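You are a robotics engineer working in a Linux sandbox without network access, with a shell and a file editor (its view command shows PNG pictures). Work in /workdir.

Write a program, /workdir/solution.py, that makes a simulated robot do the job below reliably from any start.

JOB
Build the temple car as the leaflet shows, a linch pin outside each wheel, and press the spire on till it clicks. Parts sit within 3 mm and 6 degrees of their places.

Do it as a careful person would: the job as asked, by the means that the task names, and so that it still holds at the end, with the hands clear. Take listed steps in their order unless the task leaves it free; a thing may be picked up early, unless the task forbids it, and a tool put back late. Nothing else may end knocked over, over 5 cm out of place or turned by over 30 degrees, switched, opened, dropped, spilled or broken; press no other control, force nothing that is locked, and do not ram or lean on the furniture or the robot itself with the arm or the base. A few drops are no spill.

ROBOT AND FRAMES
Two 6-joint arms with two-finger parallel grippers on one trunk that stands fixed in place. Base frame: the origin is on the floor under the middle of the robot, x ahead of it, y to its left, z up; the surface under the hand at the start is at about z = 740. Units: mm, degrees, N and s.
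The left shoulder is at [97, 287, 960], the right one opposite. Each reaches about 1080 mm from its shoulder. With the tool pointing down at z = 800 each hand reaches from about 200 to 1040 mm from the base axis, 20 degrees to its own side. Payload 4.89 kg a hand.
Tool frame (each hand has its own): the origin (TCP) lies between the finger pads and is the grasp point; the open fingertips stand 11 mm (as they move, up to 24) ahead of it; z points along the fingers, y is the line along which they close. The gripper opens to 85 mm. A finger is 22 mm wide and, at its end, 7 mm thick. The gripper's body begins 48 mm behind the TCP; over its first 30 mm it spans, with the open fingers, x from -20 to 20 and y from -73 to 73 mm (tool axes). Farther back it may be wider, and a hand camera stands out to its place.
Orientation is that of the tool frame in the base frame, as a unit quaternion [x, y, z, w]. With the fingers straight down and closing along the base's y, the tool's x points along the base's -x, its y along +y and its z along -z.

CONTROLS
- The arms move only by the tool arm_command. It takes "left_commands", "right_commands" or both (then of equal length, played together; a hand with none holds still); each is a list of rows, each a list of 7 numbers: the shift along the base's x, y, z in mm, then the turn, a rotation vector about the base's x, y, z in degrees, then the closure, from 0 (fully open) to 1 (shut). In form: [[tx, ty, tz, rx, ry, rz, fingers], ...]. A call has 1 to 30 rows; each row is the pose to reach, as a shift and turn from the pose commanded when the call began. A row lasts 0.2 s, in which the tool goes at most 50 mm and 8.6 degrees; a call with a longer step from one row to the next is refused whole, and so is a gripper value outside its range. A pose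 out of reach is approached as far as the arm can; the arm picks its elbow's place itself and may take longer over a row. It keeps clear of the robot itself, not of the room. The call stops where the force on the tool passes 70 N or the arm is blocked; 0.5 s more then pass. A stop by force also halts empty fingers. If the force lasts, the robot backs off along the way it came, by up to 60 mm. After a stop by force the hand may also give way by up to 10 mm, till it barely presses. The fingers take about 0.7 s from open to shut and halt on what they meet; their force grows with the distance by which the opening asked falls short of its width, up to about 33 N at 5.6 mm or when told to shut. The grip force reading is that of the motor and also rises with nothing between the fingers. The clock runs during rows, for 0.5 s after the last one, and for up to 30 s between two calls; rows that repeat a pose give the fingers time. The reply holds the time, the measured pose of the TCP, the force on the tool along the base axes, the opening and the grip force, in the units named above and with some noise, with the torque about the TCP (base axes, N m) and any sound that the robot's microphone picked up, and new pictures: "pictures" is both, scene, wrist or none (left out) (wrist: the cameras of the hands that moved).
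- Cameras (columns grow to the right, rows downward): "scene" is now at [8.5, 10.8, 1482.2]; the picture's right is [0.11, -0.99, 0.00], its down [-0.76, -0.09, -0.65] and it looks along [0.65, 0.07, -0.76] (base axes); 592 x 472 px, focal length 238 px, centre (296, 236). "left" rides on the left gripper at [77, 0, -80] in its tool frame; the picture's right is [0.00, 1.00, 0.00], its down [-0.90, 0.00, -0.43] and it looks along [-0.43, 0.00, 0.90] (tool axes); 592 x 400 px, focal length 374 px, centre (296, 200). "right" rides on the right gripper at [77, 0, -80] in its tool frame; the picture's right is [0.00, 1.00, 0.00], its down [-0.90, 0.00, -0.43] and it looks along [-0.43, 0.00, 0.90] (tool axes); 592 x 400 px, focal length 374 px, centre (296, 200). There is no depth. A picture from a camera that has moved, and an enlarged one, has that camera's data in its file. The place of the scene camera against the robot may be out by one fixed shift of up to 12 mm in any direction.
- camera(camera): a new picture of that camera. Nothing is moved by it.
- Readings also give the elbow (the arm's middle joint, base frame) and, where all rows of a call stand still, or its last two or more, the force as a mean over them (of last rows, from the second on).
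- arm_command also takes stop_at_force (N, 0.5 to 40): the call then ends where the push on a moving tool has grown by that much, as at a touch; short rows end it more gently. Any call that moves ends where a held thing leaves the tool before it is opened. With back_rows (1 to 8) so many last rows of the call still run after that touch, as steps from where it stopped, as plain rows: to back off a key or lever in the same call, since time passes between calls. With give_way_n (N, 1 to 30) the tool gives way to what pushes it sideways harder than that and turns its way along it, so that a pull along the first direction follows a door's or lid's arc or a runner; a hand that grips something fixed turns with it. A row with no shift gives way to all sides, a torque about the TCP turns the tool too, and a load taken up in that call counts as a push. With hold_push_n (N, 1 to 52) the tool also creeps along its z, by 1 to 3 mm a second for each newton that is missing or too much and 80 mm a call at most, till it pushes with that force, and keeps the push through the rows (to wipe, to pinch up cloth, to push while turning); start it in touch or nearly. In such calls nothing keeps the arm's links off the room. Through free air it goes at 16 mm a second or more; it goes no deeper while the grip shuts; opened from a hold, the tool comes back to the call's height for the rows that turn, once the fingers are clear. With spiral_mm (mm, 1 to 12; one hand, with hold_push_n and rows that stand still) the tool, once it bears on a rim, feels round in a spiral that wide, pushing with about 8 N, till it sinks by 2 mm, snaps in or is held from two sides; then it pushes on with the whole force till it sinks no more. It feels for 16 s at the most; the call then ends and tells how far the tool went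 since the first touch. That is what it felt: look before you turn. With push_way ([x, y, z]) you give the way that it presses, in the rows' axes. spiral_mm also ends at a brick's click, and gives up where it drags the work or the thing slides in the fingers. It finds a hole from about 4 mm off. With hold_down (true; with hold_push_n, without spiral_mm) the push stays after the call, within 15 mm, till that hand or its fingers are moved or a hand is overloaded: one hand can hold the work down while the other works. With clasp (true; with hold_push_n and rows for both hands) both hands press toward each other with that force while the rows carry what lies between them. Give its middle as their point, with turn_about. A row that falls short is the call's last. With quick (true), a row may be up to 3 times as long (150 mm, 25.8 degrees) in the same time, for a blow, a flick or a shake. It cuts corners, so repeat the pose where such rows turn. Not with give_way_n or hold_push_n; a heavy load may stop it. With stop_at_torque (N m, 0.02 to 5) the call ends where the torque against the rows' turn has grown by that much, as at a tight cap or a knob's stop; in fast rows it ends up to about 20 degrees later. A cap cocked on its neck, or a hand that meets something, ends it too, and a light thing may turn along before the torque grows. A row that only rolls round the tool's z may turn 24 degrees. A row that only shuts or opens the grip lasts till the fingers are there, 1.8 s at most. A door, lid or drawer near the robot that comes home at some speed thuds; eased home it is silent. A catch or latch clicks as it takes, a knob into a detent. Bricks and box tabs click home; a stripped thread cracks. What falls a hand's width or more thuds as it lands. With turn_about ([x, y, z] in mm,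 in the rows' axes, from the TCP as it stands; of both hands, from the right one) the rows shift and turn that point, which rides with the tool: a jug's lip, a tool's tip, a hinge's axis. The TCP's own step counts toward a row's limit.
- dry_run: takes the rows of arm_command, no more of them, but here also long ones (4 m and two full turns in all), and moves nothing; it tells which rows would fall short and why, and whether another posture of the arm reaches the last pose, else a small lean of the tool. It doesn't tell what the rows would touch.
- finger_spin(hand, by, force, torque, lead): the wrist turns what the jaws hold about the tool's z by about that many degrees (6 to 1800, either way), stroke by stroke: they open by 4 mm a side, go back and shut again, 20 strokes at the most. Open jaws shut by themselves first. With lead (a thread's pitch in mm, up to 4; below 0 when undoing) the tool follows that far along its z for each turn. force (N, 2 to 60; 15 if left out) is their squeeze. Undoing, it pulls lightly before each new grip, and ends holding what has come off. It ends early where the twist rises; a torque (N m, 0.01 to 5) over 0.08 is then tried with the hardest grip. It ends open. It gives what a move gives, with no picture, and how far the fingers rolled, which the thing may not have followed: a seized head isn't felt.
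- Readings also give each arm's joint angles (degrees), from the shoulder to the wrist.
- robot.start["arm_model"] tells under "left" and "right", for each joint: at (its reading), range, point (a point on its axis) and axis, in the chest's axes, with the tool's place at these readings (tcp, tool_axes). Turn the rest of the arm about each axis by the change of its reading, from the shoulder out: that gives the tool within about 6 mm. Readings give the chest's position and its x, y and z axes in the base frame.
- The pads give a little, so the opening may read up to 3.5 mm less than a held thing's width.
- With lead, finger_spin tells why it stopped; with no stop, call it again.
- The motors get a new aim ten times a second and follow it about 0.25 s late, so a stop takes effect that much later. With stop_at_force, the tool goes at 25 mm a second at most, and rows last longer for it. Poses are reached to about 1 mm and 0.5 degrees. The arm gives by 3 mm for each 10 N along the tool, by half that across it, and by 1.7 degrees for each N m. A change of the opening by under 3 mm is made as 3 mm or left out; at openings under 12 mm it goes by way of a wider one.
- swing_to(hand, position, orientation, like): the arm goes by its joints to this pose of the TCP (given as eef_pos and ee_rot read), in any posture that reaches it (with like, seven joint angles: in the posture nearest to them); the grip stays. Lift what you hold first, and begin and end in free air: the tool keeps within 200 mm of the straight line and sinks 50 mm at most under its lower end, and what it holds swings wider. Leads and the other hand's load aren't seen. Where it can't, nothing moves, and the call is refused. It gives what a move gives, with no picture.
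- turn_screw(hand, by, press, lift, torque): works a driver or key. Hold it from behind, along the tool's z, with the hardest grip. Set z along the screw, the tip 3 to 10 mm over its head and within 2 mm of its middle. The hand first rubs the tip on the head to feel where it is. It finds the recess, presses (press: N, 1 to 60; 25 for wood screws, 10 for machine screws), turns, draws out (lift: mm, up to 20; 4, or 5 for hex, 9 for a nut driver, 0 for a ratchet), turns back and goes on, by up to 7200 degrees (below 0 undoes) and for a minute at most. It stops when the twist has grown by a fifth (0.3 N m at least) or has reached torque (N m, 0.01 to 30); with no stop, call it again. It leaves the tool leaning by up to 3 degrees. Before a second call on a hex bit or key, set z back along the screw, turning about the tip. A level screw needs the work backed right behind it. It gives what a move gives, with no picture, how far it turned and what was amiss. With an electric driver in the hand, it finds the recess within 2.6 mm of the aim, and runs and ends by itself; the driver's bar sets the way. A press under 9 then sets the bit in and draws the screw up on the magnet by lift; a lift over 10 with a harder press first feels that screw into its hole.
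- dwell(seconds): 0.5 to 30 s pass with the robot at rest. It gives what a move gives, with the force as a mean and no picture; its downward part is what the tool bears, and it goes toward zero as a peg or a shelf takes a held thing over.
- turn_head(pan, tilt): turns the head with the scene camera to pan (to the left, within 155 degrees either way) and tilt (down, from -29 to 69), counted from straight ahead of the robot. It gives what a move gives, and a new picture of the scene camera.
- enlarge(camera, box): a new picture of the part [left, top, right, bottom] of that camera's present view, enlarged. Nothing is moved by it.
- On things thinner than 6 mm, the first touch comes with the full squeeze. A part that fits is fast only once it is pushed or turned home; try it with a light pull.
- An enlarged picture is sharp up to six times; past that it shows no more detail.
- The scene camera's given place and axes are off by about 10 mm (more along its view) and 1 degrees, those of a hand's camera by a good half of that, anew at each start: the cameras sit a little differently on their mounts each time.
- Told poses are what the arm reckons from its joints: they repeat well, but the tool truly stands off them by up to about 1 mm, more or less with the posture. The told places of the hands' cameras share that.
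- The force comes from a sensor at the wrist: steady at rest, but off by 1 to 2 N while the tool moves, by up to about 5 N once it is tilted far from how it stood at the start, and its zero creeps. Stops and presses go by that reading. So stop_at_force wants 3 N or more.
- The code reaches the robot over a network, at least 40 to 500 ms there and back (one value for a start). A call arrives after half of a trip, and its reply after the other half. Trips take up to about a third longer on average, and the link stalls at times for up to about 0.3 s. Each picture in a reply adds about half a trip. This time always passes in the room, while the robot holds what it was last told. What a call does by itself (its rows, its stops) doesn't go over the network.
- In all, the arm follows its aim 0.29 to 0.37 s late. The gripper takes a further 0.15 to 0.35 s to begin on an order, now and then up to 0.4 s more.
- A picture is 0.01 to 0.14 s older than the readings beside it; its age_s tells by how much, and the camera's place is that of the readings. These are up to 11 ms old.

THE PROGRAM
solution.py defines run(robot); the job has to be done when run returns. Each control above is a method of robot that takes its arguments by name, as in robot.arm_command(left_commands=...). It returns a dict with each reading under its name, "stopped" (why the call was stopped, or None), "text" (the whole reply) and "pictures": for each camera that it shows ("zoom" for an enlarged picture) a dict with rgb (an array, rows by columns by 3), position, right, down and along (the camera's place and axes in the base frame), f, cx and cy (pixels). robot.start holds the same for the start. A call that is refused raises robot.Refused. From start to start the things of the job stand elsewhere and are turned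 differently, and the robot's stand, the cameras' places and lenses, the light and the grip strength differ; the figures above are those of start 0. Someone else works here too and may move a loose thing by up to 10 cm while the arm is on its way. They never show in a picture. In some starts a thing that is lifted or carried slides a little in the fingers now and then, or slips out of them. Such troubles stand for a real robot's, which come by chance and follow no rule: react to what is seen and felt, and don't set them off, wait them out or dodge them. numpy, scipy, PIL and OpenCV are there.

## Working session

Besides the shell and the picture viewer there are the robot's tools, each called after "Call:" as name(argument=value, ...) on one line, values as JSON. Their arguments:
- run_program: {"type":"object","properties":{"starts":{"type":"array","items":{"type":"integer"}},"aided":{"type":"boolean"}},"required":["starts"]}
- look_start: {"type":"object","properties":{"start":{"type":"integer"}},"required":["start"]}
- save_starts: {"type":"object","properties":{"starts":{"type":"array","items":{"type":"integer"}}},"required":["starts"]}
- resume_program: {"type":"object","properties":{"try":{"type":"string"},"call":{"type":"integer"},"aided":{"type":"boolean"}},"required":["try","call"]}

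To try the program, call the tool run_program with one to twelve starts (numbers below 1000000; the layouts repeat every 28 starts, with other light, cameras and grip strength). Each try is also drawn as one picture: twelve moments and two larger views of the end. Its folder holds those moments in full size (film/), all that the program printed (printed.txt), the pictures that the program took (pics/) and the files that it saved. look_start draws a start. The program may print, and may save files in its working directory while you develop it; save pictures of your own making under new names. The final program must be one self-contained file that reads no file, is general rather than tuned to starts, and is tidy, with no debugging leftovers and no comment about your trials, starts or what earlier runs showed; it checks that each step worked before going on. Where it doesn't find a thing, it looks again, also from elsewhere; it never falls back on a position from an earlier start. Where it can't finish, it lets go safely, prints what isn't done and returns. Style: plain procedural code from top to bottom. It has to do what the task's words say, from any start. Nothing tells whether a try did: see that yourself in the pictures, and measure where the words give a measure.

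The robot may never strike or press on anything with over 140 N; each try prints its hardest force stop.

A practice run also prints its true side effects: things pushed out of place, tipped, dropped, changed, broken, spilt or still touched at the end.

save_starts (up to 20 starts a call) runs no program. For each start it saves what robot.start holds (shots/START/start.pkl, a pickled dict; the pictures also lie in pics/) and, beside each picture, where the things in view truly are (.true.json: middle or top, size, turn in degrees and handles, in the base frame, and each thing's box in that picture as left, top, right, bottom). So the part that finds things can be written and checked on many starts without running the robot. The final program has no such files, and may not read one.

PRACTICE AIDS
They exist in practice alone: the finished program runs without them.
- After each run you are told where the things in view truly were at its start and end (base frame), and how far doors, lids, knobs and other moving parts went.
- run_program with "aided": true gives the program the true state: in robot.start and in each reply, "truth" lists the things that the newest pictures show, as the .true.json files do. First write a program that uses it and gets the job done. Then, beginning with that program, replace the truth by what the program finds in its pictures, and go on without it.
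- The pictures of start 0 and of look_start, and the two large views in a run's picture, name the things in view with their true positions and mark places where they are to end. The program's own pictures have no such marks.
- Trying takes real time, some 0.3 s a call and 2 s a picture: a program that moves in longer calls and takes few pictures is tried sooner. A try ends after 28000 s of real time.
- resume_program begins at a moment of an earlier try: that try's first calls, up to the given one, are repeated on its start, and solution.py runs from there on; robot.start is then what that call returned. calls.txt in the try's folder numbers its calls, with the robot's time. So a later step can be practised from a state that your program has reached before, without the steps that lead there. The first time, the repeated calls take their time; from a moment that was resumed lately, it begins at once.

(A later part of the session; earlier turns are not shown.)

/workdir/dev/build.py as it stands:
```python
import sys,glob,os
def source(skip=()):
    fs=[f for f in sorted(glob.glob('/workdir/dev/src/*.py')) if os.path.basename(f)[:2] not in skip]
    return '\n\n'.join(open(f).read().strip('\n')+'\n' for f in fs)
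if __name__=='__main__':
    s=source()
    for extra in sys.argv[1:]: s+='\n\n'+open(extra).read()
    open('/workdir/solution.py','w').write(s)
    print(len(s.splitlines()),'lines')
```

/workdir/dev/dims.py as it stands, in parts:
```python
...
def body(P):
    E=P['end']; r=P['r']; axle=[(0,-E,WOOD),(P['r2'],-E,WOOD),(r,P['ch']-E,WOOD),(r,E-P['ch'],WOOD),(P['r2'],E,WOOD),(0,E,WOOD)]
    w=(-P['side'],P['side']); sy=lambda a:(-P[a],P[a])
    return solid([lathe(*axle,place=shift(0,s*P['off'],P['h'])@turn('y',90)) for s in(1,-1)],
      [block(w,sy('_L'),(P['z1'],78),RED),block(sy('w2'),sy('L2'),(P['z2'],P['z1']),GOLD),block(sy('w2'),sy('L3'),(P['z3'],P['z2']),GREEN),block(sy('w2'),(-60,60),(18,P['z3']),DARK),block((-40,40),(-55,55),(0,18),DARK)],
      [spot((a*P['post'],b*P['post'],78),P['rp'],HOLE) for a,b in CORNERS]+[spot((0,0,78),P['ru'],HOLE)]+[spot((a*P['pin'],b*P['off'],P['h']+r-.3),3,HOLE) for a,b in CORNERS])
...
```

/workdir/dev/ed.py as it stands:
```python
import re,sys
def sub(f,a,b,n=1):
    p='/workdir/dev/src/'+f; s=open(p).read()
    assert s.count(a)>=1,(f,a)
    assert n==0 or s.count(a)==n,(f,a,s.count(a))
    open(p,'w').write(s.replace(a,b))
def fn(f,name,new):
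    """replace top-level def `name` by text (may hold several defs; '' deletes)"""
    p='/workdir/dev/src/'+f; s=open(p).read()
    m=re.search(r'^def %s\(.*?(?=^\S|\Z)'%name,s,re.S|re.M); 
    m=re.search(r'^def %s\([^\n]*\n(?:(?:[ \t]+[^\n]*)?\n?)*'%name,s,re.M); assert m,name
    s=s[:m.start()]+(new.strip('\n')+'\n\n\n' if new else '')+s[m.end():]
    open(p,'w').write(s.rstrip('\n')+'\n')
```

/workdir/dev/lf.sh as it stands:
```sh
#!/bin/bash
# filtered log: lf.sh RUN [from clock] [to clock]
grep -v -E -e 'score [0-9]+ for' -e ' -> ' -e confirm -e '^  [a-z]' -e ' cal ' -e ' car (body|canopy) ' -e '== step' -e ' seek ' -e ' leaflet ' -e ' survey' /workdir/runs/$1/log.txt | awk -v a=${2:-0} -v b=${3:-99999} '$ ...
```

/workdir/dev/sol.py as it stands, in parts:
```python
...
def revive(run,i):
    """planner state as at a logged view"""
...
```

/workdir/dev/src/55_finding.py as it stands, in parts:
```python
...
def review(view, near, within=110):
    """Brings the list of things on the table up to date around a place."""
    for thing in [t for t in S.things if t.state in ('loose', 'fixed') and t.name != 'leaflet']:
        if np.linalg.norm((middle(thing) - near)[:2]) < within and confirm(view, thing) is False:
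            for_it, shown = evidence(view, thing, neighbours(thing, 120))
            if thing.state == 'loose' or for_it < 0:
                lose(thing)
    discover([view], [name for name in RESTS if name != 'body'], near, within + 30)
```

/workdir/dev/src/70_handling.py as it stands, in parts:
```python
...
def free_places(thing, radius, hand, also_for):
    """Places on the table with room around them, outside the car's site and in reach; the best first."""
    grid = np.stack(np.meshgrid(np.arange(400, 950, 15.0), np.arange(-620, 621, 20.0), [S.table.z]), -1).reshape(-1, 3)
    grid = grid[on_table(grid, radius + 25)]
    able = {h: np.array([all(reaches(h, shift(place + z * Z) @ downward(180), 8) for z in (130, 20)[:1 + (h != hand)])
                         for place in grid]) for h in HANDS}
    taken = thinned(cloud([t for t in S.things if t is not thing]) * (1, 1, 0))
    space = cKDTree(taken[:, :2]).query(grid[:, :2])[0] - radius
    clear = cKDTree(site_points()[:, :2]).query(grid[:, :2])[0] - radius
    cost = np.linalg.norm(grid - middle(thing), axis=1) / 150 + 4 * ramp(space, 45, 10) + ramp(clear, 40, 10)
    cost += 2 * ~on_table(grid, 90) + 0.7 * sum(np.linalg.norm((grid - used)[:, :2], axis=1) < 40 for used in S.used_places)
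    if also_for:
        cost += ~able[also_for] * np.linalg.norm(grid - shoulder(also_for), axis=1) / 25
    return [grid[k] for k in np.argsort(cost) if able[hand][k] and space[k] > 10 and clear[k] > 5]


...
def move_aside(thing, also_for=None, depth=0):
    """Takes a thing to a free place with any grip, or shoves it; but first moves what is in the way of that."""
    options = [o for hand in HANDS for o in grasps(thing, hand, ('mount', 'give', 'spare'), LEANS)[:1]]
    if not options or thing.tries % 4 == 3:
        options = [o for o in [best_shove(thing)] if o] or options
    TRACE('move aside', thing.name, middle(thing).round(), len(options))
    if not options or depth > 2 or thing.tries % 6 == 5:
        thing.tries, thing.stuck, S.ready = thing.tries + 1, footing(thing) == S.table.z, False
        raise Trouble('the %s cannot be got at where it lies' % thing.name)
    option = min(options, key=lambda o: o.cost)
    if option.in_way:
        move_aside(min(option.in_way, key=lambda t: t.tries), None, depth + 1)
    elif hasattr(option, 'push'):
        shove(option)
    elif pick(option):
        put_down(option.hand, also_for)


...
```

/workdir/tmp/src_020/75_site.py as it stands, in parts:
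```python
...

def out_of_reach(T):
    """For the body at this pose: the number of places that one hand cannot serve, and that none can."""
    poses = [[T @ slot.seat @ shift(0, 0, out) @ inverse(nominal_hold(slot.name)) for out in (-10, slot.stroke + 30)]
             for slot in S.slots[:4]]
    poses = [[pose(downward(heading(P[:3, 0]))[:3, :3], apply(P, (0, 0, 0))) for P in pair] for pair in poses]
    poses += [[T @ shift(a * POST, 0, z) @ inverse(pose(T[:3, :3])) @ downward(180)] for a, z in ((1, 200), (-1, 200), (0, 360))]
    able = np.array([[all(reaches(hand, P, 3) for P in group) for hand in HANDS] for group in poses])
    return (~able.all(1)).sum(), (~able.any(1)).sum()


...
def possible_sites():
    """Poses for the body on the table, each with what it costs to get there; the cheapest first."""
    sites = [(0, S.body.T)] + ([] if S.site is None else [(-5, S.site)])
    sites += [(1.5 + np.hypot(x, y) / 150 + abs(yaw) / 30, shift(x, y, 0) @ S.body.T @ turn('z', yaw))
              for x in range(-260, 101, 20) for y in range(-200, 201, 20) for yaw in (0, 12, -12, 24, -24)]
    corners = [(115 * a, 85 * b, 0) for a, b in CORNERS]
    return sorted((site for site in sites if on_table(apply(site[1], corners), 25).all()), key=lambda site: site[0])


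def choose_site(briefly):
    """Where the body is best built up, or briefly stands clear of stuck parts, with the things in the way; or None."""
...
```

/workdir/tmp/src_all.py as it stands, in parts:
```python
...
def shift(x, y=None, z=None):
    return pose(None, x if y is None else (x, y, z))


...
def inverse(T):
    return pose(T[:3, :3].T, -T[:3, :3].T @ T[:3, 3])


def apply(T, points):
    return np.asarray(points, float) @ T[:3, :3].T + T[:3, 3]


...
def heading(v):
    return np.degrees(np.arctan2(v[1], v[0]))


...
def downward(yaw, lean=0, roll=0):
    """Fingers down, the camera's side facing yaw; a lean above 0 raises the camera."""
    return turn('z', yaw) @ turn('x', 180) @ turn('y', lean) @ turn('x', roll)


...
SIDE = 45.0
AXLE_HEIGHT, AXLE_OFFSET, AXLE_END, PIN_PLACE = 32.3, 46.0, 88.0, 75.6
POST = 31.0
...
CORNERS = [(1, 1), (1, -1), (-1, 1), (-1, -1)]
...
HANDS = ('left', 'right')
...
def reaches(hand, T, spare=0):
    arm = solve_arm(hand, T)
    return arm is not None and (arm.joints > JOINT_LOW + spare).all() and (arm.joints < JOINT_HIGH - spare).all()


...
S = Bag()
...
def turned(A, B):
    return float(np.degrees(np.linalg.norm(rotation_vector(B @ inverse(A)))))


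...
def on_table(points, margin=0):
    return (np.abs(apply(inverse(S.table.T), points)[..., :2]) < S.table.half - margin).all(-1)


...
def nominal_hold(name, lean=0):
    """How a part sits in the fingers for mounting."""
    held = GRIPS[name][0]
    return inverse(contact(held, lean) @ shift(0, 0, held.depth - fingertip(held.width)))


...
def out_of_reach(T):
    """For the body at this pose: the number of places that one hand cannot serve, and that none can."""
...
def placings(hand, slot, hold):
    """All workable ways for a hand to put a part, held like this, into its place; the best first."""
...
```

Call:
resume_program(try="020_start57", call=173)

```text
start 57: the program ran to its end; ended at 988 s after 183 calls; force stops 0; side effects: none; picture: runs/023_start57/film.png
truly, at the start (base frame, mm): car body middle [669.0, 11.0, 779.0], turned -92.0 degrees; car wheel middle [656.0, 377.0, 768.0], turned -11.0 degrees; linch pin middle [631.0, -108.0, 746.0], turned 111.0 degrees; car pillar middle [530.0, 280.0, 787.0], turned -90.0 degrees; car wheel middle [696.0, 188.0, 768.0], turned -80.0 degrees; linch pin middle [493.0, 135.0, 746.0], turned -72.0 degrees; car pillar middle [590.0, 280.0, 787.0], turned -90.0 degrees; car wheel middle [539.0, -131.0, 768.0], turned -118.0 degrees; linch pin middle [650.0, -284.0, 746.0], turned -43.0 degrees; car pillar middle [530.0, -280.0, 787.0], turned -90.0 degrees; car wheel middle [489.0, 55.0, 768.0], turned 13.0 degrees; car pillar middle [590.0, -280.0, 787.0], turned -90.0 degrees; little brass urn middle [818.0, 171.0, 765.0], turned -13.0 degrees; car canopy middle [802.0, 410.0, 795.0], turned -88.0 degrees; green roof tier middle [611.0, -427.0, 752.0], turned -105.0 degrees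; red roof tier middle [554.0, 479.0, 752.0], turned -18.0 degrees
truly, at the end (base frame, mm): car body middle [669.0, 11.0, 779.0], turned -92.0 degrees; car wheel middle [716.0, 66.0, 771.0], turned 88.0 degrees; linch pin middle [712.0, -66.0, 777.0], turned 162.0 degrees; car pillar middle [530.0, 280.0, 787.0], turned -90.0 degrees; car wheel middle [621.0, -44.0, 771.0], turned -92.0 degrees; linch pin middle [653.0, -42.0, 757.0], turned -41.0 degrees; car pillar middle [577.0, 319.0, 754.0], turned -175.0 degrees; car wheel middle [625.0, 70.0, 771.0], turned -92.0 degrees; linch pin middle [620.0, -63.0, 777.0], turned 179.0 degrees; car pillar middle [530.0, -280.0, 787.0], turned -90.0 degrees; car wheel middle [713.0, -46.0, 771.0], turned 88.0 degrees; linch pin middle [625.0, 89.0, 777.0], turned -84.0 degrees; car pillar middle [590.0, -280.0, 787.0], turned -90.0 degrees; little brass urn middle [818.0, 171.0, 765.0], turned -13.0 degrees; car canopy middle [802.0, 410.0, 795.0], turned -88.0 degrees; green roof tier middle [611.0, -427.0, 752.0], turned -105.0 degrees
Setback: no pin is to be seen on the table
Setback: no pin is to be seen on the table
Setback: no pin is to be seen on the table
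Not done: pin not mounted; urn not mounted; pillar not mounted; pillar not mounted; pillar not mounted; pillar not mounted; canopy not mounted; green tier not mounted; red tier not mounted; yellow tier not mounted; spire not mounted; spire not clicked
```

Call:
resume_program(try="020_start62", call=220)

```text
start 62: the program ran to its end; ended at 787 s after 103 calls; force stops 0; side effects: none; picture: runs/024_start62/film.png
truly, at the start (base frame, mm): car body middle [841.0, -94.0, 779.0], turned 13.0 degrees; car wheel middle [691.0, -140.0, 768.0], turned -127.0 degrees; linch pin middle [836.0, 47.0, 746.0], turned -152.0 degrees; car pillar middle [680.0, 180.0, 787.0], turned -90.0 degrees; car wheel middle [726.0, 96.0, 769.0], turned -58.0 degrees; linch pin middle [987.0, -7.0, 746.0], turned -47.0 degrees; car pillar middle [740.0, 180.0, 787.0], turned -90.0 degrees; car wheel middle [696.0, -606.0, 768.0], turned 122.0 degrees; linch pin middle [827.0, -334.0, 746.0], turned 117.0 degrees; car pillar middle [680.0, -380.0, 787.0], turned -90.0 degrees; car wheel middle [1007.0, -79.0, 768.0], turned -3.0 degrees; linch pin middle [809.0, -487.0, 746.0], turned -103.0 degrees; car pillar middle [740.0, -380.0, 787.0], turned -90.0 degrees; little brass urn middle [652.0, -42.0, 765.0], turned 113.0 degrees; car canopy middle [932.0, 225.0, 795.0], turned -95.0 degrees; green roof tier middle [960.0, -436.0, 752.0], turned -115.0 degrees
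truly, at the end (base frame, mm): car body middle [801.0, -92.0, 779.0], turned -11.0 degrees; car wheel middle [738.0, -126.0, 771.0], turned 169.0 degrees; linch pin middle [836.0, 47.0, 746.0], turned -152.0 degrees; car pillar middle [680.0, 180.0, 787.0], turned -90.0 degrees; car wheel middle [836.0, -260.0, 751.0], turned 168.0 degrees; linch pin middle [987.0, -7.0, 746.0], turned -47.0 degrees; car pillar middle [740.0, 180.0, 787.0], turned -90.0 degrees; car wheel middle [755.0, -36.0, 771.0], turned 169.0 degrees; linch pin middle [827.0, -334.0, 746.0], turned 117.0 degrees; car pillar middle [680.0, -380.0, 787.0], turned -90.0 degrees; car wheel middle [730.0, -240.0, 751.0], turned 54.0 degrees; linch pin middle [809.0, -487.0, 746.0], turned -103.0 degrees; car pillar middle [740.0, -380.0, 787.0], turned -90.0 degrees; little brass urn middle [652.0, -42.0, 765.0], turned 113.0 degrees; car canopy middle [932.0, 225.0, 795.0], turned -95.0 degrees; green roof tier middle [960.0, -436.0, 752.0], turned -115.0 degrees
Not done: wheel not mounted; wheel not mounted; pin not mounted; pin not mounted; pin not mounted; pin not mounted; urn not mounted; pillar not mounted; pillar not mounted; pillar not mounted; pillar not mounted; canopy not mounted; green tier not mounted; red tier not mounted; yellow tier not mounted; spire not mounted; spire not clicked
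```

```bash
cd /workdir/dev; for r in 021_start63 023_start57 024_start62; do echo "== $r"; W=120 ./lf.sh $r | grep -v -e ' load ' -e 'seated pin . None' -e ' mount ' -e insert -e meeting | head -28; done
```

```text
== 021_start63
1248.0 c11 v8 end 1683.67
== 023_start57
 426.9 c6 v1 suspect pin [658. -36. 740.]
 447.7 c14 v4 perched pin [655. -43. 761.] tilt 139.31 share 0.34 148 for [ 0. 52. 43.] of [ 0. 130. 160.]
 447.7 c14 v4 perched pin [658. -39. 758.] tilt 162.52 share 0.48 134 for [ 0. 53. 47.] of [ 0. 79. 132.]
 447.7 c14 v4 perched pin [662. -36. 771.] tilt 20.39 share 0.76 49 for [ 0. 30. 6.] of [ 0. 48. 27.]
 447.7 c14 v4 perched pin [662. -36. 772.] tilt 100.41 share 0.42 71 for [ 0. 49. 14.] of [ 0. 49. 14.]
 447.7 c14 v4 perched pin [740. -11. 747.] tilt 88.73 share 0.0 91 for [22. 0. 20.] of [ 67. 0. 288.]
 447.7 c14 v4 perched pin [652. -35. 754.] tilt 140.43 share 0.26 46 for [ 0. 23. 14.] of [ 0. 23. 45.]
 472.7 c22 v7 seated wheel 0 share 0.52 n 218 score 1.26 at [ 0.8 -0.08 0.97] tilt 0.6
 472.7 c22 v7 seated wheel 1 share 0.82 n 245 score 1.59 at [ 0.06 -0.32 0.37] tilt 0.4
 472.7 c22 v7 seated wheel 2 share 0.62 n 441 score 1.38 at [-1.14 0.34 0.8 ] tilt 0.5
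 472.7 c22 v7 seated wheel 3 share 0.67 n 451 score 1.46 at [-1.2 -0.05 0.01] tilt 0.3
 482.8 c24 v8 pick right pin [805.1 -78.7 745.5] give gap 24.6 open 15.8 yaw -0.54 slant 0.0
 540.8 c47 v15 seated pin 7 share 1.00 n 36 score 1.88 at [ 0.37 0.28 -2.81] tilt 1.2
 554.0 c50 v16 pick right pin [ 649.1 -284. 745.5] give gap 21.61 open 15.8 yaw -131.64 slant 0.0
 606.5 c72 v23 seated pin 6 share 1.00 n 36 score 1.84 at [ 0.33 0.74 -2.18] tilt 1.6
 655.4 c89 v36 suspect pin [584. 294. 752.]
 693.4 c97 v39 perched pin [582. 299. 764.] tilt 125.09 share 0.41 190 for [ 67. -14. 18.] of [95. 23. 80.]
 693.4 c97 v39 perched pin [582. 297. 765.] tilt 111.06 share 0.48 177 for [ 57. -20. 5.] of [108. 27. 126.]
 693.4 c97 v39 perched pin [578. 315. 756.] tilt 80.82 share 0.42 214 for [69. -5. -8.] of [86. 17. 85.]
 693.4 c97 v39 perched pin [581. 299. 761.] tilt 111.06 share 0.45 175 for [50. -2. 12.] of [ 92. 8. 111.]
 693.4 c97 v39 perched pin [578. 315. 756.] tilt 78.99 share 0.42 205 for [69. -6. -6.] of [89. 18. 93.]
 693.4 c97 v39 perched pin [578. 315. 756.] tilt 81.0 share 0.41 209 for [73. -6. -4.] of [85. 19. 98.]
 727.0 c107 v43 pick left pin [824.2 4.3 745.5] give gap 7.42 open 15.8 yaw -116.82 slant 0.0
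 779.2 c129 v50 seated pin 4 share 0.91 n 34 score 1.73 at [-0.42 0.9 -2.43] tilt 1.3
 834.1 c142 v61 TROUBLE no pin is to be seen on the table 
 892.1 c157 v73 TROUBLE no pin is to be seen on the table 
 914.4 c164 v82 suspect pin [584. 294. 752.]
 953.0 c172 v85 perched pin [580. 297. 760.] tilt 100.7 share 0.44 168 for [68. -4. -7.] of [117. 13. 141.]
== 024_start62
 557.1 c2 v-1 move aside wheel [ 731. -240. 751.] 2
 559.8 c4 v0 pick right wheel [ 730.4 -239.8 751.2] give gap 33.45 open 68.5 yaw -90.16 slant 0.0
 570.0 c8 v1 put down wheel [ 730. -240. 751.2]
 576.6 c12 v2 stop: stopped in row 4 (right hand): the force on the tool changed by as much as was asked; the commanded 
 581.8 c15 v3 move aside wheel [874. -2. 769.] 1
 626.4 c30 v9 seated wheel 0 None
 626.4 c30 v9 seated wheel 1 None
 626.4 c30 v9 suspect wheel [ 794. -123. 818.]
 645.6 c37 v12 perched wheel [ 784. -124. 829.] tilt 0.24 share 0.83 813 for [632. 942. 899.] of [1222. 1311. 1111.]
 645.6 c37 v12 perched wheel [ 784. -124. 829.] tilt 179.82 share 0.82 902 for [671. 957. 878.] of [1200. 1320. 1111.]
 645.6 c37 v12 perched wheel [ 784. -124. 829.] tilt 179.84 share 0.84 899 for [674. 957. 874.] of [1214. 1320. 1110.]
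 645.6 c37 v12 perched wheel [ 784. -124. 829.] tilt 0.14 share 0.84 816 for [ 651. 1050. 842.] of [1266. 1306. 1137.]
 645.6 c37 v12 perched wheel [ 784. -124. 829.] tilt 0.19 share 0.83 813 for [ 646. 1003. 827.] of [1230. 1318. 1134.]
 645.6 c37 v12 perched wheel [ 784. -124. 829.] tilt 179.78 share 0.83 891 for [ 626. 1011. 901.] of [1220. 1328. 1124.]
 645.6 c37 v12 move aside wheel [ 784. -124. 829.] 2
 655.6 c39 v13 pick right wheel [ 784.2 -123.7 829. ] give gap 3.67 open 68.5 yaw -147.9 slant 0.16
 665.9 c43 v14 put down wheel [ 835. -260. 751.27]
 678.3 c50 v16 move aside wheel [ 730. -240. 751.] 2
 682.5 c52 v17 pick right wheel [ 729.8 -239.8 751.2] give gap 29.9 open 68.5 yaw -90.16 slant 0.0
 692.5 c56 v18 put down wheel [ 730. -240. 751.22]
 704.2 c63 v20 move aside wheel [ 835. -260. 751.] 1
 708.1 c65 v21 pick right wheel [ 835. -259.6 751.2] give gap 14.75 open 68.5 yaw -135.05 slant 0.0
 717.7 c69 v22 put down wheel [ 835. -260. 751.24]
 730.1 c76 v24 move aside wheel [ 729. -239. 751.] 2
 734.0 c78 v25 pick right wheel [ 730. -239.6 751.2] give gap 27.43 open 68.5 yaw -104.85 slant 0.0
 743.7 c82 v26 put down wheel [ 730. -240. 751.22]
 755.7 c89 v28 move aside wheel [ 835. -260. 751.] 1
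 759.6 c91 v29 pick right wheel [ 834.6 -260.5 751.2] give gap 14.82 open 68.5 yaw -134.75 slant 0.0
```

```bash
cd /workdir/dev; export OMP_NUM_THREADS=1; cat > /tmp/a.py <<'E'
from ed import *
H='70_handling.py'
sub(H,"for z in (130, 20)[:1 + (h != hand)])","for z in (130, 20)[:1 + (h == also_for)])")
sub(H,"""    option = min(options, key=lambda o: o.cost)
    if option.in_way:
        move_aside""","""    option = min(options, key=lambda o: o.cost - 6 * (o.hand == also_for))
    if option.in_way:
        move_aside""")
sub('55_finding.py',"""            if thing.state == 'loose' or for_it < 0:
""","""            if for_it < 0 or thing.state == 'loose' and (thing.share > 0.6 or for_it < 0.3 * shown):
""")
E
python3 - < /tmp/a.py; W=120 ./lf.sh 022_start65 | grep -v -e ' load ' | head -14;  python3 mkresume.py 020_start57:62:12 020_start63:174:4 020_start62:72:8 && python3 build.py x_trace.py x_run.py x_resume.py
```

```text
 994.5 c2 v-1 move aside pin [897. -11. 746.] 1
1019.8 c6 v0 shove right pin [897.09 -11.43 745.78] [-11.13 -41.53 0. ]
1035.5 c13 v1 move aside pin [890. -31. 746.] 1
1046.7 c16 v2 pick right pin [890.4 -30.8 745.8] spare gap 4.88 open 42 yaw 165.31 slant 3.0
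1056.2 c20 v3 put down pin [ 892.5 -139.82 745.87]
1077.1 c29 v6 pick right pin [ 910. -141.2 745.8] give gap 10.66 open 15.8 yaw 179.17 slant 0.0
1086.1 c33 v7 meeting right [ 690. -171. 815.] [ 0.3 -0.64 -0.71] [ 0.3 -0.64 0.71]
1121.3 c46 v11 mount left pin 5 gap 2.75 yaw 103.15
1129.9 c49 v12 insert pin (0, 0) out -0.16 at [-0.15 0.15] F [ 0.4 0.4 -0.1]
1133.8 c52 v13 seated pin 5 share 0.97 n 36 score 1.88 at [-0.59 -0.11 -2.31] tilt 1.0
1137.5 c54 v14 pick left urn [554.1 110.3 765.3] mount gap 40.0 open 42.5 yaw 105.0 slant 0.0
1151.0 c60 v16 mount left urn 8 gap 4.9 yaw 103.08
1157.3 c63 v17 insert urn (0, 0) out 0.59 at [ 0.3 -0.28] F [0.4 0.7 0.9]
1161.3 c66 v18 seated urn 8 share 0.67 n 42 score 1.39 at [-0.26 0.27 -0.61] tilt 1.0
2778 lines
```

Call:
resume_program(try="020_start63", call=511)

```text
start 63: the program ran to its end; ended at 1308 s after 38 calls; force stops 0; side effects: none; picture: runs/025_start63/film.png
truly, at the start (base frame, mm): car body middle [702.0, -5.0, 779.0], turned 90.0 degrees; car wheel middle [487.0, -179.0, 768.0], turned -147.0 degrees; linch pin middle [633.0, 229.0, 746.0], turned 13.0 degrees; car pillar middle [530.0, 180.0, 787.0], turned -90.0 degrees; car wheel middle [827.0, 336.0, 768.0], turned 97.0 degrees; linch pin middle [589.0, 33.0, 746.0], turned -123.0 degrees; car pillar middle [590.0, 180.0, 787.0], turned -90.0 degrees; car wheel middle [534.0, -29.0, 768.0], turned -30.0 degrees; linch pin middle [746.0, -176.0, 746.0], turned 111.0 degrees; car pillar middle [530.0, -380.0, 787.0], turned -90.0 degrees; car wheel middle [610.0, -192.0, 768.0], turned -53.0 degrees; linch pin middle [704.0, -347.0, 746.0], turned 63.0 degrees; car pillar middle [590.0, -380.0, 787.0], turned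 -90.0 degrees; little brass urn middle [530.0, -248.0, 765.0], turned -21.0 degrees; car canopy middle [782.0, 214.0, 795.0], turned -30.0 degrees; green roof tier middle [532.0, -527.0, 752.0], turned 99.0 degrees
truly, at the end (base frame, mm): car body middle [663.0, -83.0, 779.0], turned 78.0 degrees; car wheel middle [606.0, -130.0, 771.0], turned -102.0 degrees; car wheel middle [630.0, -19.0, 771.0], turned 78.0 degrees; linch pin middle [723.0, -19.0, 777.0], turned -144.0 degrees; car pillar middle [625.0, -108.0, 853.0], turned -102.0 degrees; car wheel middle [720.0, -38.0, 771.0], turned -102.0 degrees; linch pin middle [601.0, -148.0, 777.0], turned -178.0 degrees; car pillar middle [638.0, -47.0, 853.0], turned -57.0 degrees; car wheel middle [696.0, -149.0, 771.0], turned 78.0 degrees; little brass urn middle [663.0, -83.0, 831.0], turned -3.0 degrees; car canopy middle [663.0, -84.0, 943.0], turned -12.0 degrees; green roof tier middle [663.0, -84.0, 927.0], turned 148.0 degrees; red roof tier middle [663.0, -83.0, 951.0], turned 9.0 degrees; yellow roof tier middle [817.0, -501.0, 752.0], turned 54.0 degrees; brass spire middle [685.0, -401.0, 752.0], turned -89.0 degrees
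Not done: yellow tier not mounted; spire not mounted; spire not clicked
```

Call:
resume_program(try="020_start57", call=173)

```text
start 57: the program ran to its end; ended at 1206 s after 244 calls; force stops 0; side effects: none; picture: runs/026_start57/film.png
truly, at the start (base frame, mm): car body middle [669.0, 11.0, 779.0], turned -92.0 degrees; car wheel middle [656.0, 377.0, 768.0], turned -11.0 degrees; linch pin middle [631.0, -108.0, 746.0], turned 111.0 degrees; car pillar middle [530.0, 280.0, 787.0], turned -90.0 degrees; car wheel middle [696.0, 188.0, 768.0], turned -80.0 degrees; linch pin middle [493.0, 135.0, 746.0], turned -72.0 degrees; car pillar middle [590.0, 280.0, 787.0], turned -90.0 degrees; car wheel middle [539.0, -131.0, 768.0], turned -118.0 degrees; linch pin middle [650.0, -284.0, 746.0], turned -43.0 degrees; car pillar middle [530.0, -280.0, 787.0], turned -90.0 degrees; car wheel middle [489.0, 55.0, 768.0], turned 13.0 degrees; car pillar middle [590.0, -280.0, 787.0], turned -90.0 degrees; little brass urn middle [818.0, 171.0, 765.0], turned -13.0 degrees; car canopy middle [802.0, 410.0, 795.0], turned -88.0 degrees; green roof tier middle [611.0, -427.0, 752.0], turned -105.0 degrees; red roof tier middle [554.0, 479.0, 752.0], turned -18.0 degrees
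truly, at the end (base frame, mm): car body middle [669.0, 11.0, 779.0], turned -92.0 degrees; car wheel middle [716.0, 66.0, 771.0], turned 88.0 degrees; linch pin middle [712.0, -66.0, 777.0], turned 163.0 degrees; car pillar middle [530.0, 280.0, 787.0], turned -90.0 degrees; car wheel middle [621.0, -44.0, 771.0], turned -92.0 degrees; linch pin middle [653.0, -42.0, 757.0], turned -41.0 degrees; car pillar middle [577.0, 319.0, 754.0], turned -175.0 degrees; car wheel middle [624.0, 70.0, 771.0], turned -92.0 degrees; linch pin middle [621.0, -63.0, 777.0], turned -153.0 degrees; car pillar middle [530.0, -280.0, 787.0], turned -90.0 degrees; car wheel middle [713.0, -46.0, 771.0], turned 88.0 degrees; linch pin middle [625.0, 89.0, 777.0], turned -90.0 degrees; car pillar middle [590.0, -280.0, 787.0], turned -90.0 degrees; little brass urn middle [818.0, 171.0, 765.0], turned -13.0 degrees; car canopy middle [802.0, 410.0, 795.0], turned -88.0 degrees; green roof tier middle [611.0, -427.0, 752.0], turned -105.0 degrees
Setback: no pin is to be seen on the table
Setback: no pin is to be seen on the table
Setback: no pin is to be seen on the table
Setback: no pin is to be seen on the table
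Setback: no pin is to be seen on the table
Setback: no pin is to be seen on the table
Not done: pin not mounted; urn not mounted; pillar not mounted; pillar not mounted; pillar not mounted; pillar not mounted; canopy not mounted; green tier not mounted; red tier not mounted; yellow tier not mounted; spire not mounted; spire not clicked
```

Call:
resume_program(try="020_start62", call=220)

```text
start 62: the program ran to its end; ended at 774 s after 86 calls; force stops 0; side effects: none; picture: runs/027_start62/film.png
truly, at the start (base frame, mm): car body middle [841.0, -94.0, 779.0], turned 13.0 degrees; car wheel middle [691.0, -140.0, 768.0], turned -127.0 degrees; linch pin middle [836.0, 47.0, 746.0], turned -152.0 degrees; car pillar middle [680.0, 180.0, 787.0], turned -90.0 degrees; car wheel middle [726.0, 96.0, 769.0], turned -58.0 degrees; linch pin middle [987.0, -7.0, 746.0], turned -47.0 degrees; car pillar middle [740.0, 180.0, 787.0], turned -90.0 degrees; car wheel middle [696.0, -606.0, 768.0], turned 122.0 degrees; linch pin middle [827.0, -334.0, 746.0], turned 117.0 degrees; car pillar middle [680.0, -380.0, 787.0], turned -90.0 degrees; car wheel middle [1007.0, -79.0, 768.0], turned -3.0 degrees; linch pin middle [809.0, -487.0, 746.0], turned -103.0 degrees; car pillar middle [740.0, -380.0, 787.0], turned -90.0 degrees; little brass urn middle [652.0, -42.0, 765.0], turned 113.0 degrees; car canopy middle [932.0, 225.0, 795.0], turned -95.0 degrees; green roof tier middle [960.0, -436.0, 752.0], turned -115.0 degrees
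truly, at the end (base frame, mm): car body middle [801.0, -92.0, 779.0], turned -11.0 degrees; car wheel middle [738.0, -127.0, 771.0], turned 169.0 degrees; linch pin middle [836.0, 47.0, 746.0], turned -152.0 degrees; car pillar middle [680.0, 180.0, 787.0], turned -90.0 degrees; car wheel middle [895.0, -540.0, 751.0], turned 174.0 degrees; linch pin middle [987.0, -7.0, 746.0], turned -47.0 degrees; car pillar middle [740.0, 180.0, 787.0], turned -90.0 degrees; car wheel middle [755.0, -36.0, 771.0], turned 169.0 degrees; car pillar middle [680.0, -380.0, 787.0], turned -90.0 degrees; car wheel middle [849.0, -147.0, 771.0], turned -11.0 degrees; linch pin middle [809.0, -487.0, 746.0], turned -103.0 degrees; car pillar middle [740.0, -380.0, 787.0], turned -90.0 degrees; little brass urn middle [652.0, -42.0, 765.0], turned 113.0 degrees; car canopy middle [932.0, 225.0, 795.0], turned -95.0 degrees; green roof tier middle [960.0, -436.0, 752.0], turned -115.0 degrees; red roof tier middle [799.0, 321.0, 752.0], turned 90.0 degrees
Setback: no hand can get at the place of the wheel
Setback: no hand can get at the place of the wheel
Setback: no hand can get at the place of the wheel
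Not done: wheel not mounted; pin not mounted; pin not mounted; pin not mounted; pin not mounted; urn not mounted; pillar not mounted; pillar not mounted; pillar not mounted; pillar not mounted; canopy not mounted; green tier not mounted; red tier not mounted; yellow tier not mounted; spire not mounted; spire not clicked
```

```bash
cd /workdir/dev; for r in 025_start63 026_start57 027_start62; do echo "== $r"; W=120 ./lf.sh $r | grep -v -e 'seated pin . None' -e ' mount ' -e perched -e 'seated wheel' | awk -v r=$r 'r ~ /63/ || !/ load /' | head -26; done
```

```text
== 025_start63
1250.8 c14 v10 pick left red tier [587. 283.7 751.4] give gap 40.0 open 85 yaw -120.0 slant 55.0
1259.5 c18 v11 load left left red tier share 0.58 137 moved [ 0.84 0.11 -2.24] [0.06 3.19 1.24] w 73.4
1259.5 c18 v11 meeting left [685. 162. 917.] [ 0.16 0.41 -0.9 ] [-0.9 0.43 0.01]
1267.7 c21 v12 load left left red tier share 0.67 135 moved [-0.71 -0.28 1.48] [0.03 2.05 0.58] w 73.4
1274.2 c23 v13 load left right red tier share 0.88 246 moved [ 1.53 -0.75 1.06] [-0.08 -4.96 -1.82] w 73.4
1284.1 c28 v14 load right right red tier share 0.94 213 moved [ 0.11 -0.17 0.21] [0.12 0.06 0.01] w 39.4
1295.8 c33 v16 load right right red tier share 0.93 205 moved [ 0.06 0.1 -0.05] [ 0.2 0.14 -0.01] w 39.4
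1300.3 c34 v16 insert red tier (0, 0) out -0.35 at [0.46 0.05] F [-0.2 -0.1 0.3]
1304.2 c37 v17 seated red tier 15 share 0.93 n 210 score 1.86 at [ 0.52 -0.64 -1.01] tilt 0.5
1308.4 c38 v17 end 219.32
== 026_start57
 427.0 c6 v1 suspect pin [657. -35. 740.]
 482.7 c24 v8 pick right pin [805.2 -78.6 745.5] give gap 24.75 open 15.8 yaw -0.59 slant 0.0
 491.8 c28 v9 meeting right [ 635. -170. 815.] [-0.31 0.63 0.71] [ 0.3 -0.64 0.71]
 536.4 c44 v14 insert pin (0, 0) out 0.14 at [-0.11 -0.13] F [ 0.4 0.4 -0.3]
 540.3 c47 v15 seated pin 7 share 1.00 n 36 score 1.87 at [ 0.36 0.15 -1.7 ] tilt 1.4
 553.4 c50 v16 pick right pin [ 649. -283.9 745.5] give gap 21.51 open 15.8 yaw -131.55 slant 0.0
 561.8 c54 v17 meeting right [ 635. -171. 815.] [-0.3 0.64 0.71] [ 0.3 -0.64 0.71]
 602.1 c69 v22 insert pin (0, 0) out -0.67 at [-0.31 -0.2 ] F [-0.6 0.3 0.3]
 605.9 c72 v23 seated pin 6 share 0.97 n 36 score 1.88 at [ 0.18 -0.18 -2.49] tilt 0.9
 654.5 c89 v36 suspect pin [583. 293. 752.]
 725.7 c107 v43 pick left pin [823.9 4.5 745.5] give gap 9.16 open 15.8 yaw -117.18 slant 0.0
 735.0 c111 v44 meeting left [ 615. -189. 815.] [ 0.3 -0.64 0.71] [-0.91 -0.42 0. ]
 773.7 c126 v49 insert pin (0, 0) out 0.11 at [-0.23 -0.46] F [-0.1 -0.1 0. ]
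 777.6 c129 v50 seated pin 4 share 0.88 n 34 score 1.67 at [-0.3 0.98 -2.01] tilt 1.4
 832.0 c142 v61 TROUBLE no pin is to be seen on the table 
 853.9 c149 v70 suspect pin [580. 315. 755.]
 912.5 c165 v76 TROUBLE no pin is to be seen on the table 
 934.6 c172 v85 suspect pin [584. 294. 753.]
 996.5 c188 v91 TROUBLE no pin is to be seen on the table 
1056.7 c203 v103 TROUBLE no pin is to be seen on the table 
1114.0 c218 v115 TROUBLE no pin is to be seen on the table 
1136.2 c225 v124 suspect pin [584. 294. 752.]
1196.1 c241 v130 TROUBLE no pin is to be seen on the table 
1206.3 c244 v131 end 1257.32
== 027_start62
 557.1 c2 v-1 move aside wheel [ 731. -240. 751.] 2
 569.4 c6 v0 pick left wheel [ 731.1 -238.9 751.2] give gap 13.56 open 68.5 yaw 14.84 slant 15.0
 579.5 c10 v1 put down wheel [910. 360. 752.24]
 598.3 c19 v4 pick left wheel [909.7 359.7 751.2] give gap 40.0 open 68.5 yaw 60.22 slant 0.0
 608.0 c23 v5 meeting left [791. 98. 818.] [-1. -0. 0.] [-0. 0.71 0.71]
 652.5 c39 v10 wheel stage False [0.7 0.36 0.85]
 654.9 c40 v10 insert wheel (0, 0) out 0.01 at [0.69 0.01] F [ 0.8 -0.2 -1.4]
 658.9 c43 v11 TROUBLE no hand can get at the place of the wheel 
 661.5 c45 v12 site (array([0., 0., 0.]), 0.0, np.float64(55.8), False, ['wheel'])
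 661.5 c45 v12 move aside wheel [874. -2. 769.] 2
 679.4 c49 v13 site (array([0., 0., 0.]), 0.0, np.float64(49.8), False, [])
 710.2 c61 v18 suspect wheel [ 794. -123. 818.]
 728.3 c68 v21 TROUBLE no hand can get at the place of the wheel 
 736.3 c70 v22 site (array([0., 0., 0.]), 0.0, np.float64(55.8), False, ['wheel'])
 736.3 c70 v22 move aside wheel [ 784. -124. 829.] 2
 741.1 c72 v23 pick right wheel [ 783.6 -123.8 829.3] give gap 4.06 open 68.5 yaw -152.95 slant 0.08
 751.4 c76 v24 put down wheel [ 895. -540. 751.22]
 764.0 c83 v26 site (array([0., 0., 0.]), 0.0, np.float64(49.8), False, [])
 764.0 c83 v26 TROUBLE no hand can get at the place of the wheel 
 774.1 c86 v27 end 306.91
```

```bash
cd /workdir/dev; export OMP_NUM_THREADS=1; grep -h ' site (' ../runs/01[68]_start*/log.txt ../runs/020_start*/log.txt | sed -e 's/np.float64//' | awk -F'[()]' '{print $5}' | sort -n | awk '{print int($1)}' | uniq -c | tr '\n' ';'; echo; for f in ../runs/01[5678]_start*/log.txt ../runs/020_start*/log.txt; do if grep -q -E ' site .*float64\((4[5-9]|[5-9][0-9]|1[0-9][0-9])\.' $f; then echo $f; fi; done; cat > /tmp/b.py <<'E'
from sol import *
v=revive('027_start62',26)
print('body',S.body.T[:3,3].round(),heading(S.body.T[:3,0]))
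im=np.full((760,1400,3),235,np.uint8)
def px(p): return np.c_[700-p[:,1],1200-p[:,0]].astype(int)
for t in S.things:
    p=apply(t.T,t.shape.skin); p=p[p[:,2]<S.table.z+(60 if t.name=='leaflet' else 300)]
    c={'fixed':(150,90,20),'loose':(30,160,30),'base':(200,30,30),'mounted':(250,120,120)}[t.state]
    for q in px(p): cv2.circle(im,tuple(int(a) for a in q),1,c,-1)
cv2.polylines(im,[px(apply(S.table.T,[(a*S.table.half[0],b*S.table.half[1],0) for a,b in ((1,1),(1,-1),(-1,-1),(-1,1))])).astype(np.int32)],True,(0,0,0))
for h,c in (('left',(0,0,255)),('right',(255,0,255))):
    pts=[]
    for y in range(-700,700,10):
        xs=[x for x in range(400,1200,5) if reaches(h,shift(x,y,S.table.z+17)@downward(180),3)]
        if xs: pts.append((max(xs),y,0))
    cv2.polylines(im,[px(np.array(pts,float)).astype(np.int32)],False,c)
cv2.imwrite('/workdir/tmp/v.png',cv2.resize(im[:,:,::-1],None,fx=0.7,fy=0.7,interpolation=cv2.INTER_AREA))
print(out_of_reach(S.body.T))
for s in S.slots[:4]:
    print((S.body.T@s.seat)[:3,3].round(),s.part is not None,[len(placings(h,s,nominal_hold('wheel'))) for h in HANDS])
E
python3 - < /tmp/b.py
```

```text
      7 -5;      2 -4;      1 -3;     10 0;     11 1;      3 2;      4 3;      2 4;      1 49;      3 54;      1 58;      1 160;      1 208;
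../runs/020_start62/log.txt
../runs/020_start64/log.txt
body [801. -91. 740.] -10.424017307049992
(np.int64(4), np.int64(1))
[865. -56. 772.] False [0, 0]
[ 848. -147.  772.] True [0, 0]
[754. -36. 772.] True [0, 0]
[ 737. -127.  772.] True [0, 0]
```

View /workdir/tmp/v.png

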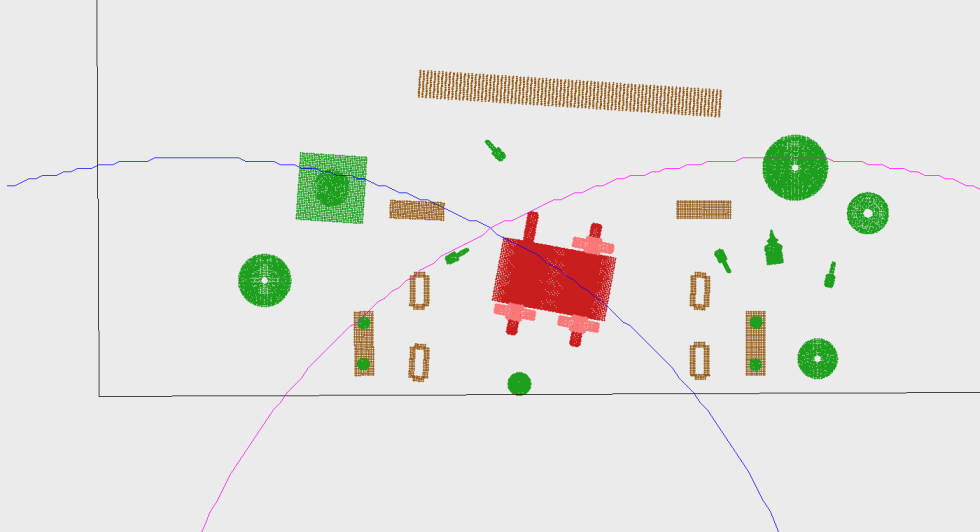

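```bash
cd /workdir/dev; export OMP_NUM_THREADS=1; cat > /tmp/a.py <<'E'
from ed import *
T='75_site.py'
fn(T,'out_of_reach','''def out_of_reach(T):
    """For the body at this pose: the number of places still to be served that one hand cannot reach, and that none can."""
    groups = [[T @ wheel.seat @ shift(0, 0, out) @ inverse(nominal_hold('wheel')) for out in (-10, wheel.stroke + 30)]
              for wheel, pin in zip(S.slots[:4], S.slots[4:]) if not (wheel.part and pin.part)]
    groups = [[shift(P[:3, 3]) @ downward(heading(P[:3, 0])) for P in group] for group in groups]
    groups += [[shift(apply(T, (x, 0, z))) @ downward(180)] for x, z in ((POST, 200), (-POST, 200), (0, 360))]
    able = np.array([[all(reaches(hand, P, 3) for P in group) for hand in HANDS] for group in groups])
    return (~able.all(1)).sum(), (~able.any(1)).sum()
''')
sub(T,"""    corners = [(115 * a, 85 * b, 0) for a, b in CORNERS]
    return sorted((site for site in sites if on_table(apply(site[1], corners), 25).all()), key=lambda site: site[0])
""","""    outline = [(AXLE_END * a, AXLE_OFFSET * b, 0) for a, b in CORNERS] + [(SIDE * a, 81 * b, 0) for a, b in CORNERS]
    sites = [(cost + 4 * sum(not on_table(apply(T, outline), margin).all() for margin in (25, 50)), T)
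             for cost, T in sites if on_table(apply(T, outline), 5).all()]
    return sorted(sites, key=lambda site: site[0])
""")
E
python3 - < /tmp/a.py; cat > /tmp/b.py <<'E'
from sol import *
import time,glob,re
for run in ['020_start62']+['018_start%d'%s for s in (28,29,30,31,32,33,34,35,38,39,40,41)]+['020_start64','020_start65']:
    L=[l for l in open('/workdir/runs/%s/log.txt'%run) if ' site (' in l][0]
    v=revive(run,int(L.split()[2][1:])+1); t0=time.time(); s=choose_site(False)
    print(run,S.body.T[:2,3].round(),'was',re.sub(r'\s+',' ',L.split('array')[1])[:38],'now',(s.T-S.body.T)[:2,3].round(),round(turned(s.T,S.body.T)),round(s.cost,1),out_of_reach(s.T),[t.name for t in s.in_way],round(time.time()-t0))
E
python3 - < /tmp/b.py | sed -e 's/np.int64//g' -e 's/np.float64//g'; grep -E -e 'pin \[6[56][0-9.]* +-[34]' ../runs/026_start57/log.txt | sed -e 's/  */ /g' | cut -c1-130 | head -20
```

```text
020_start62 [841. -93.] was ([-40., 0., 0.]), 24.000000000000004,  now [-80.   0.] 24 11.2 ((2), (0)) ['wheel', 'urn'] 1
 427.0 c6 v1 suspect pin [657. -35. 740.]
 447.8 c14 v4 perched pin [658. -39. 758.] tilt 160.34 share 0.41 144 for [ 0. 54. 49.] of [ 0. 90. 140.]
 447.8 c14 v4 perched pin [658. -39. 758.] tilt 161.35 share 0.42 135 for [ 0. 54. 50.] of [ 0. 93. 125.]
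 447.8 c14 v4 perched pin [662. -36. 772.] tilt 113.57 share 0.41 68 for [ 0. 46. 13.] of [ 0. 46. 13.]
 447.8 c14 v4 perched pin [659. -35. 763.] tilt 120.01 share 0.51 68 for [ 0. 20. 18.] of [ 0. 21. 19.]
 527.7 c41 v13 confirm pin [658.6 -38.4 758.1] moved [0.7 0.6 0. ] agree 0.45 share 0.49 37
 593.4 c66 v21 confirm pin [658.3 -33.8 758.1] moved [-0.3 4.7 -0. ] agree -0.03 share 0.23 22Traceback (most recent call last):
  File "<stdin>", line 4, in <module>
IndexError: list index out of range
```

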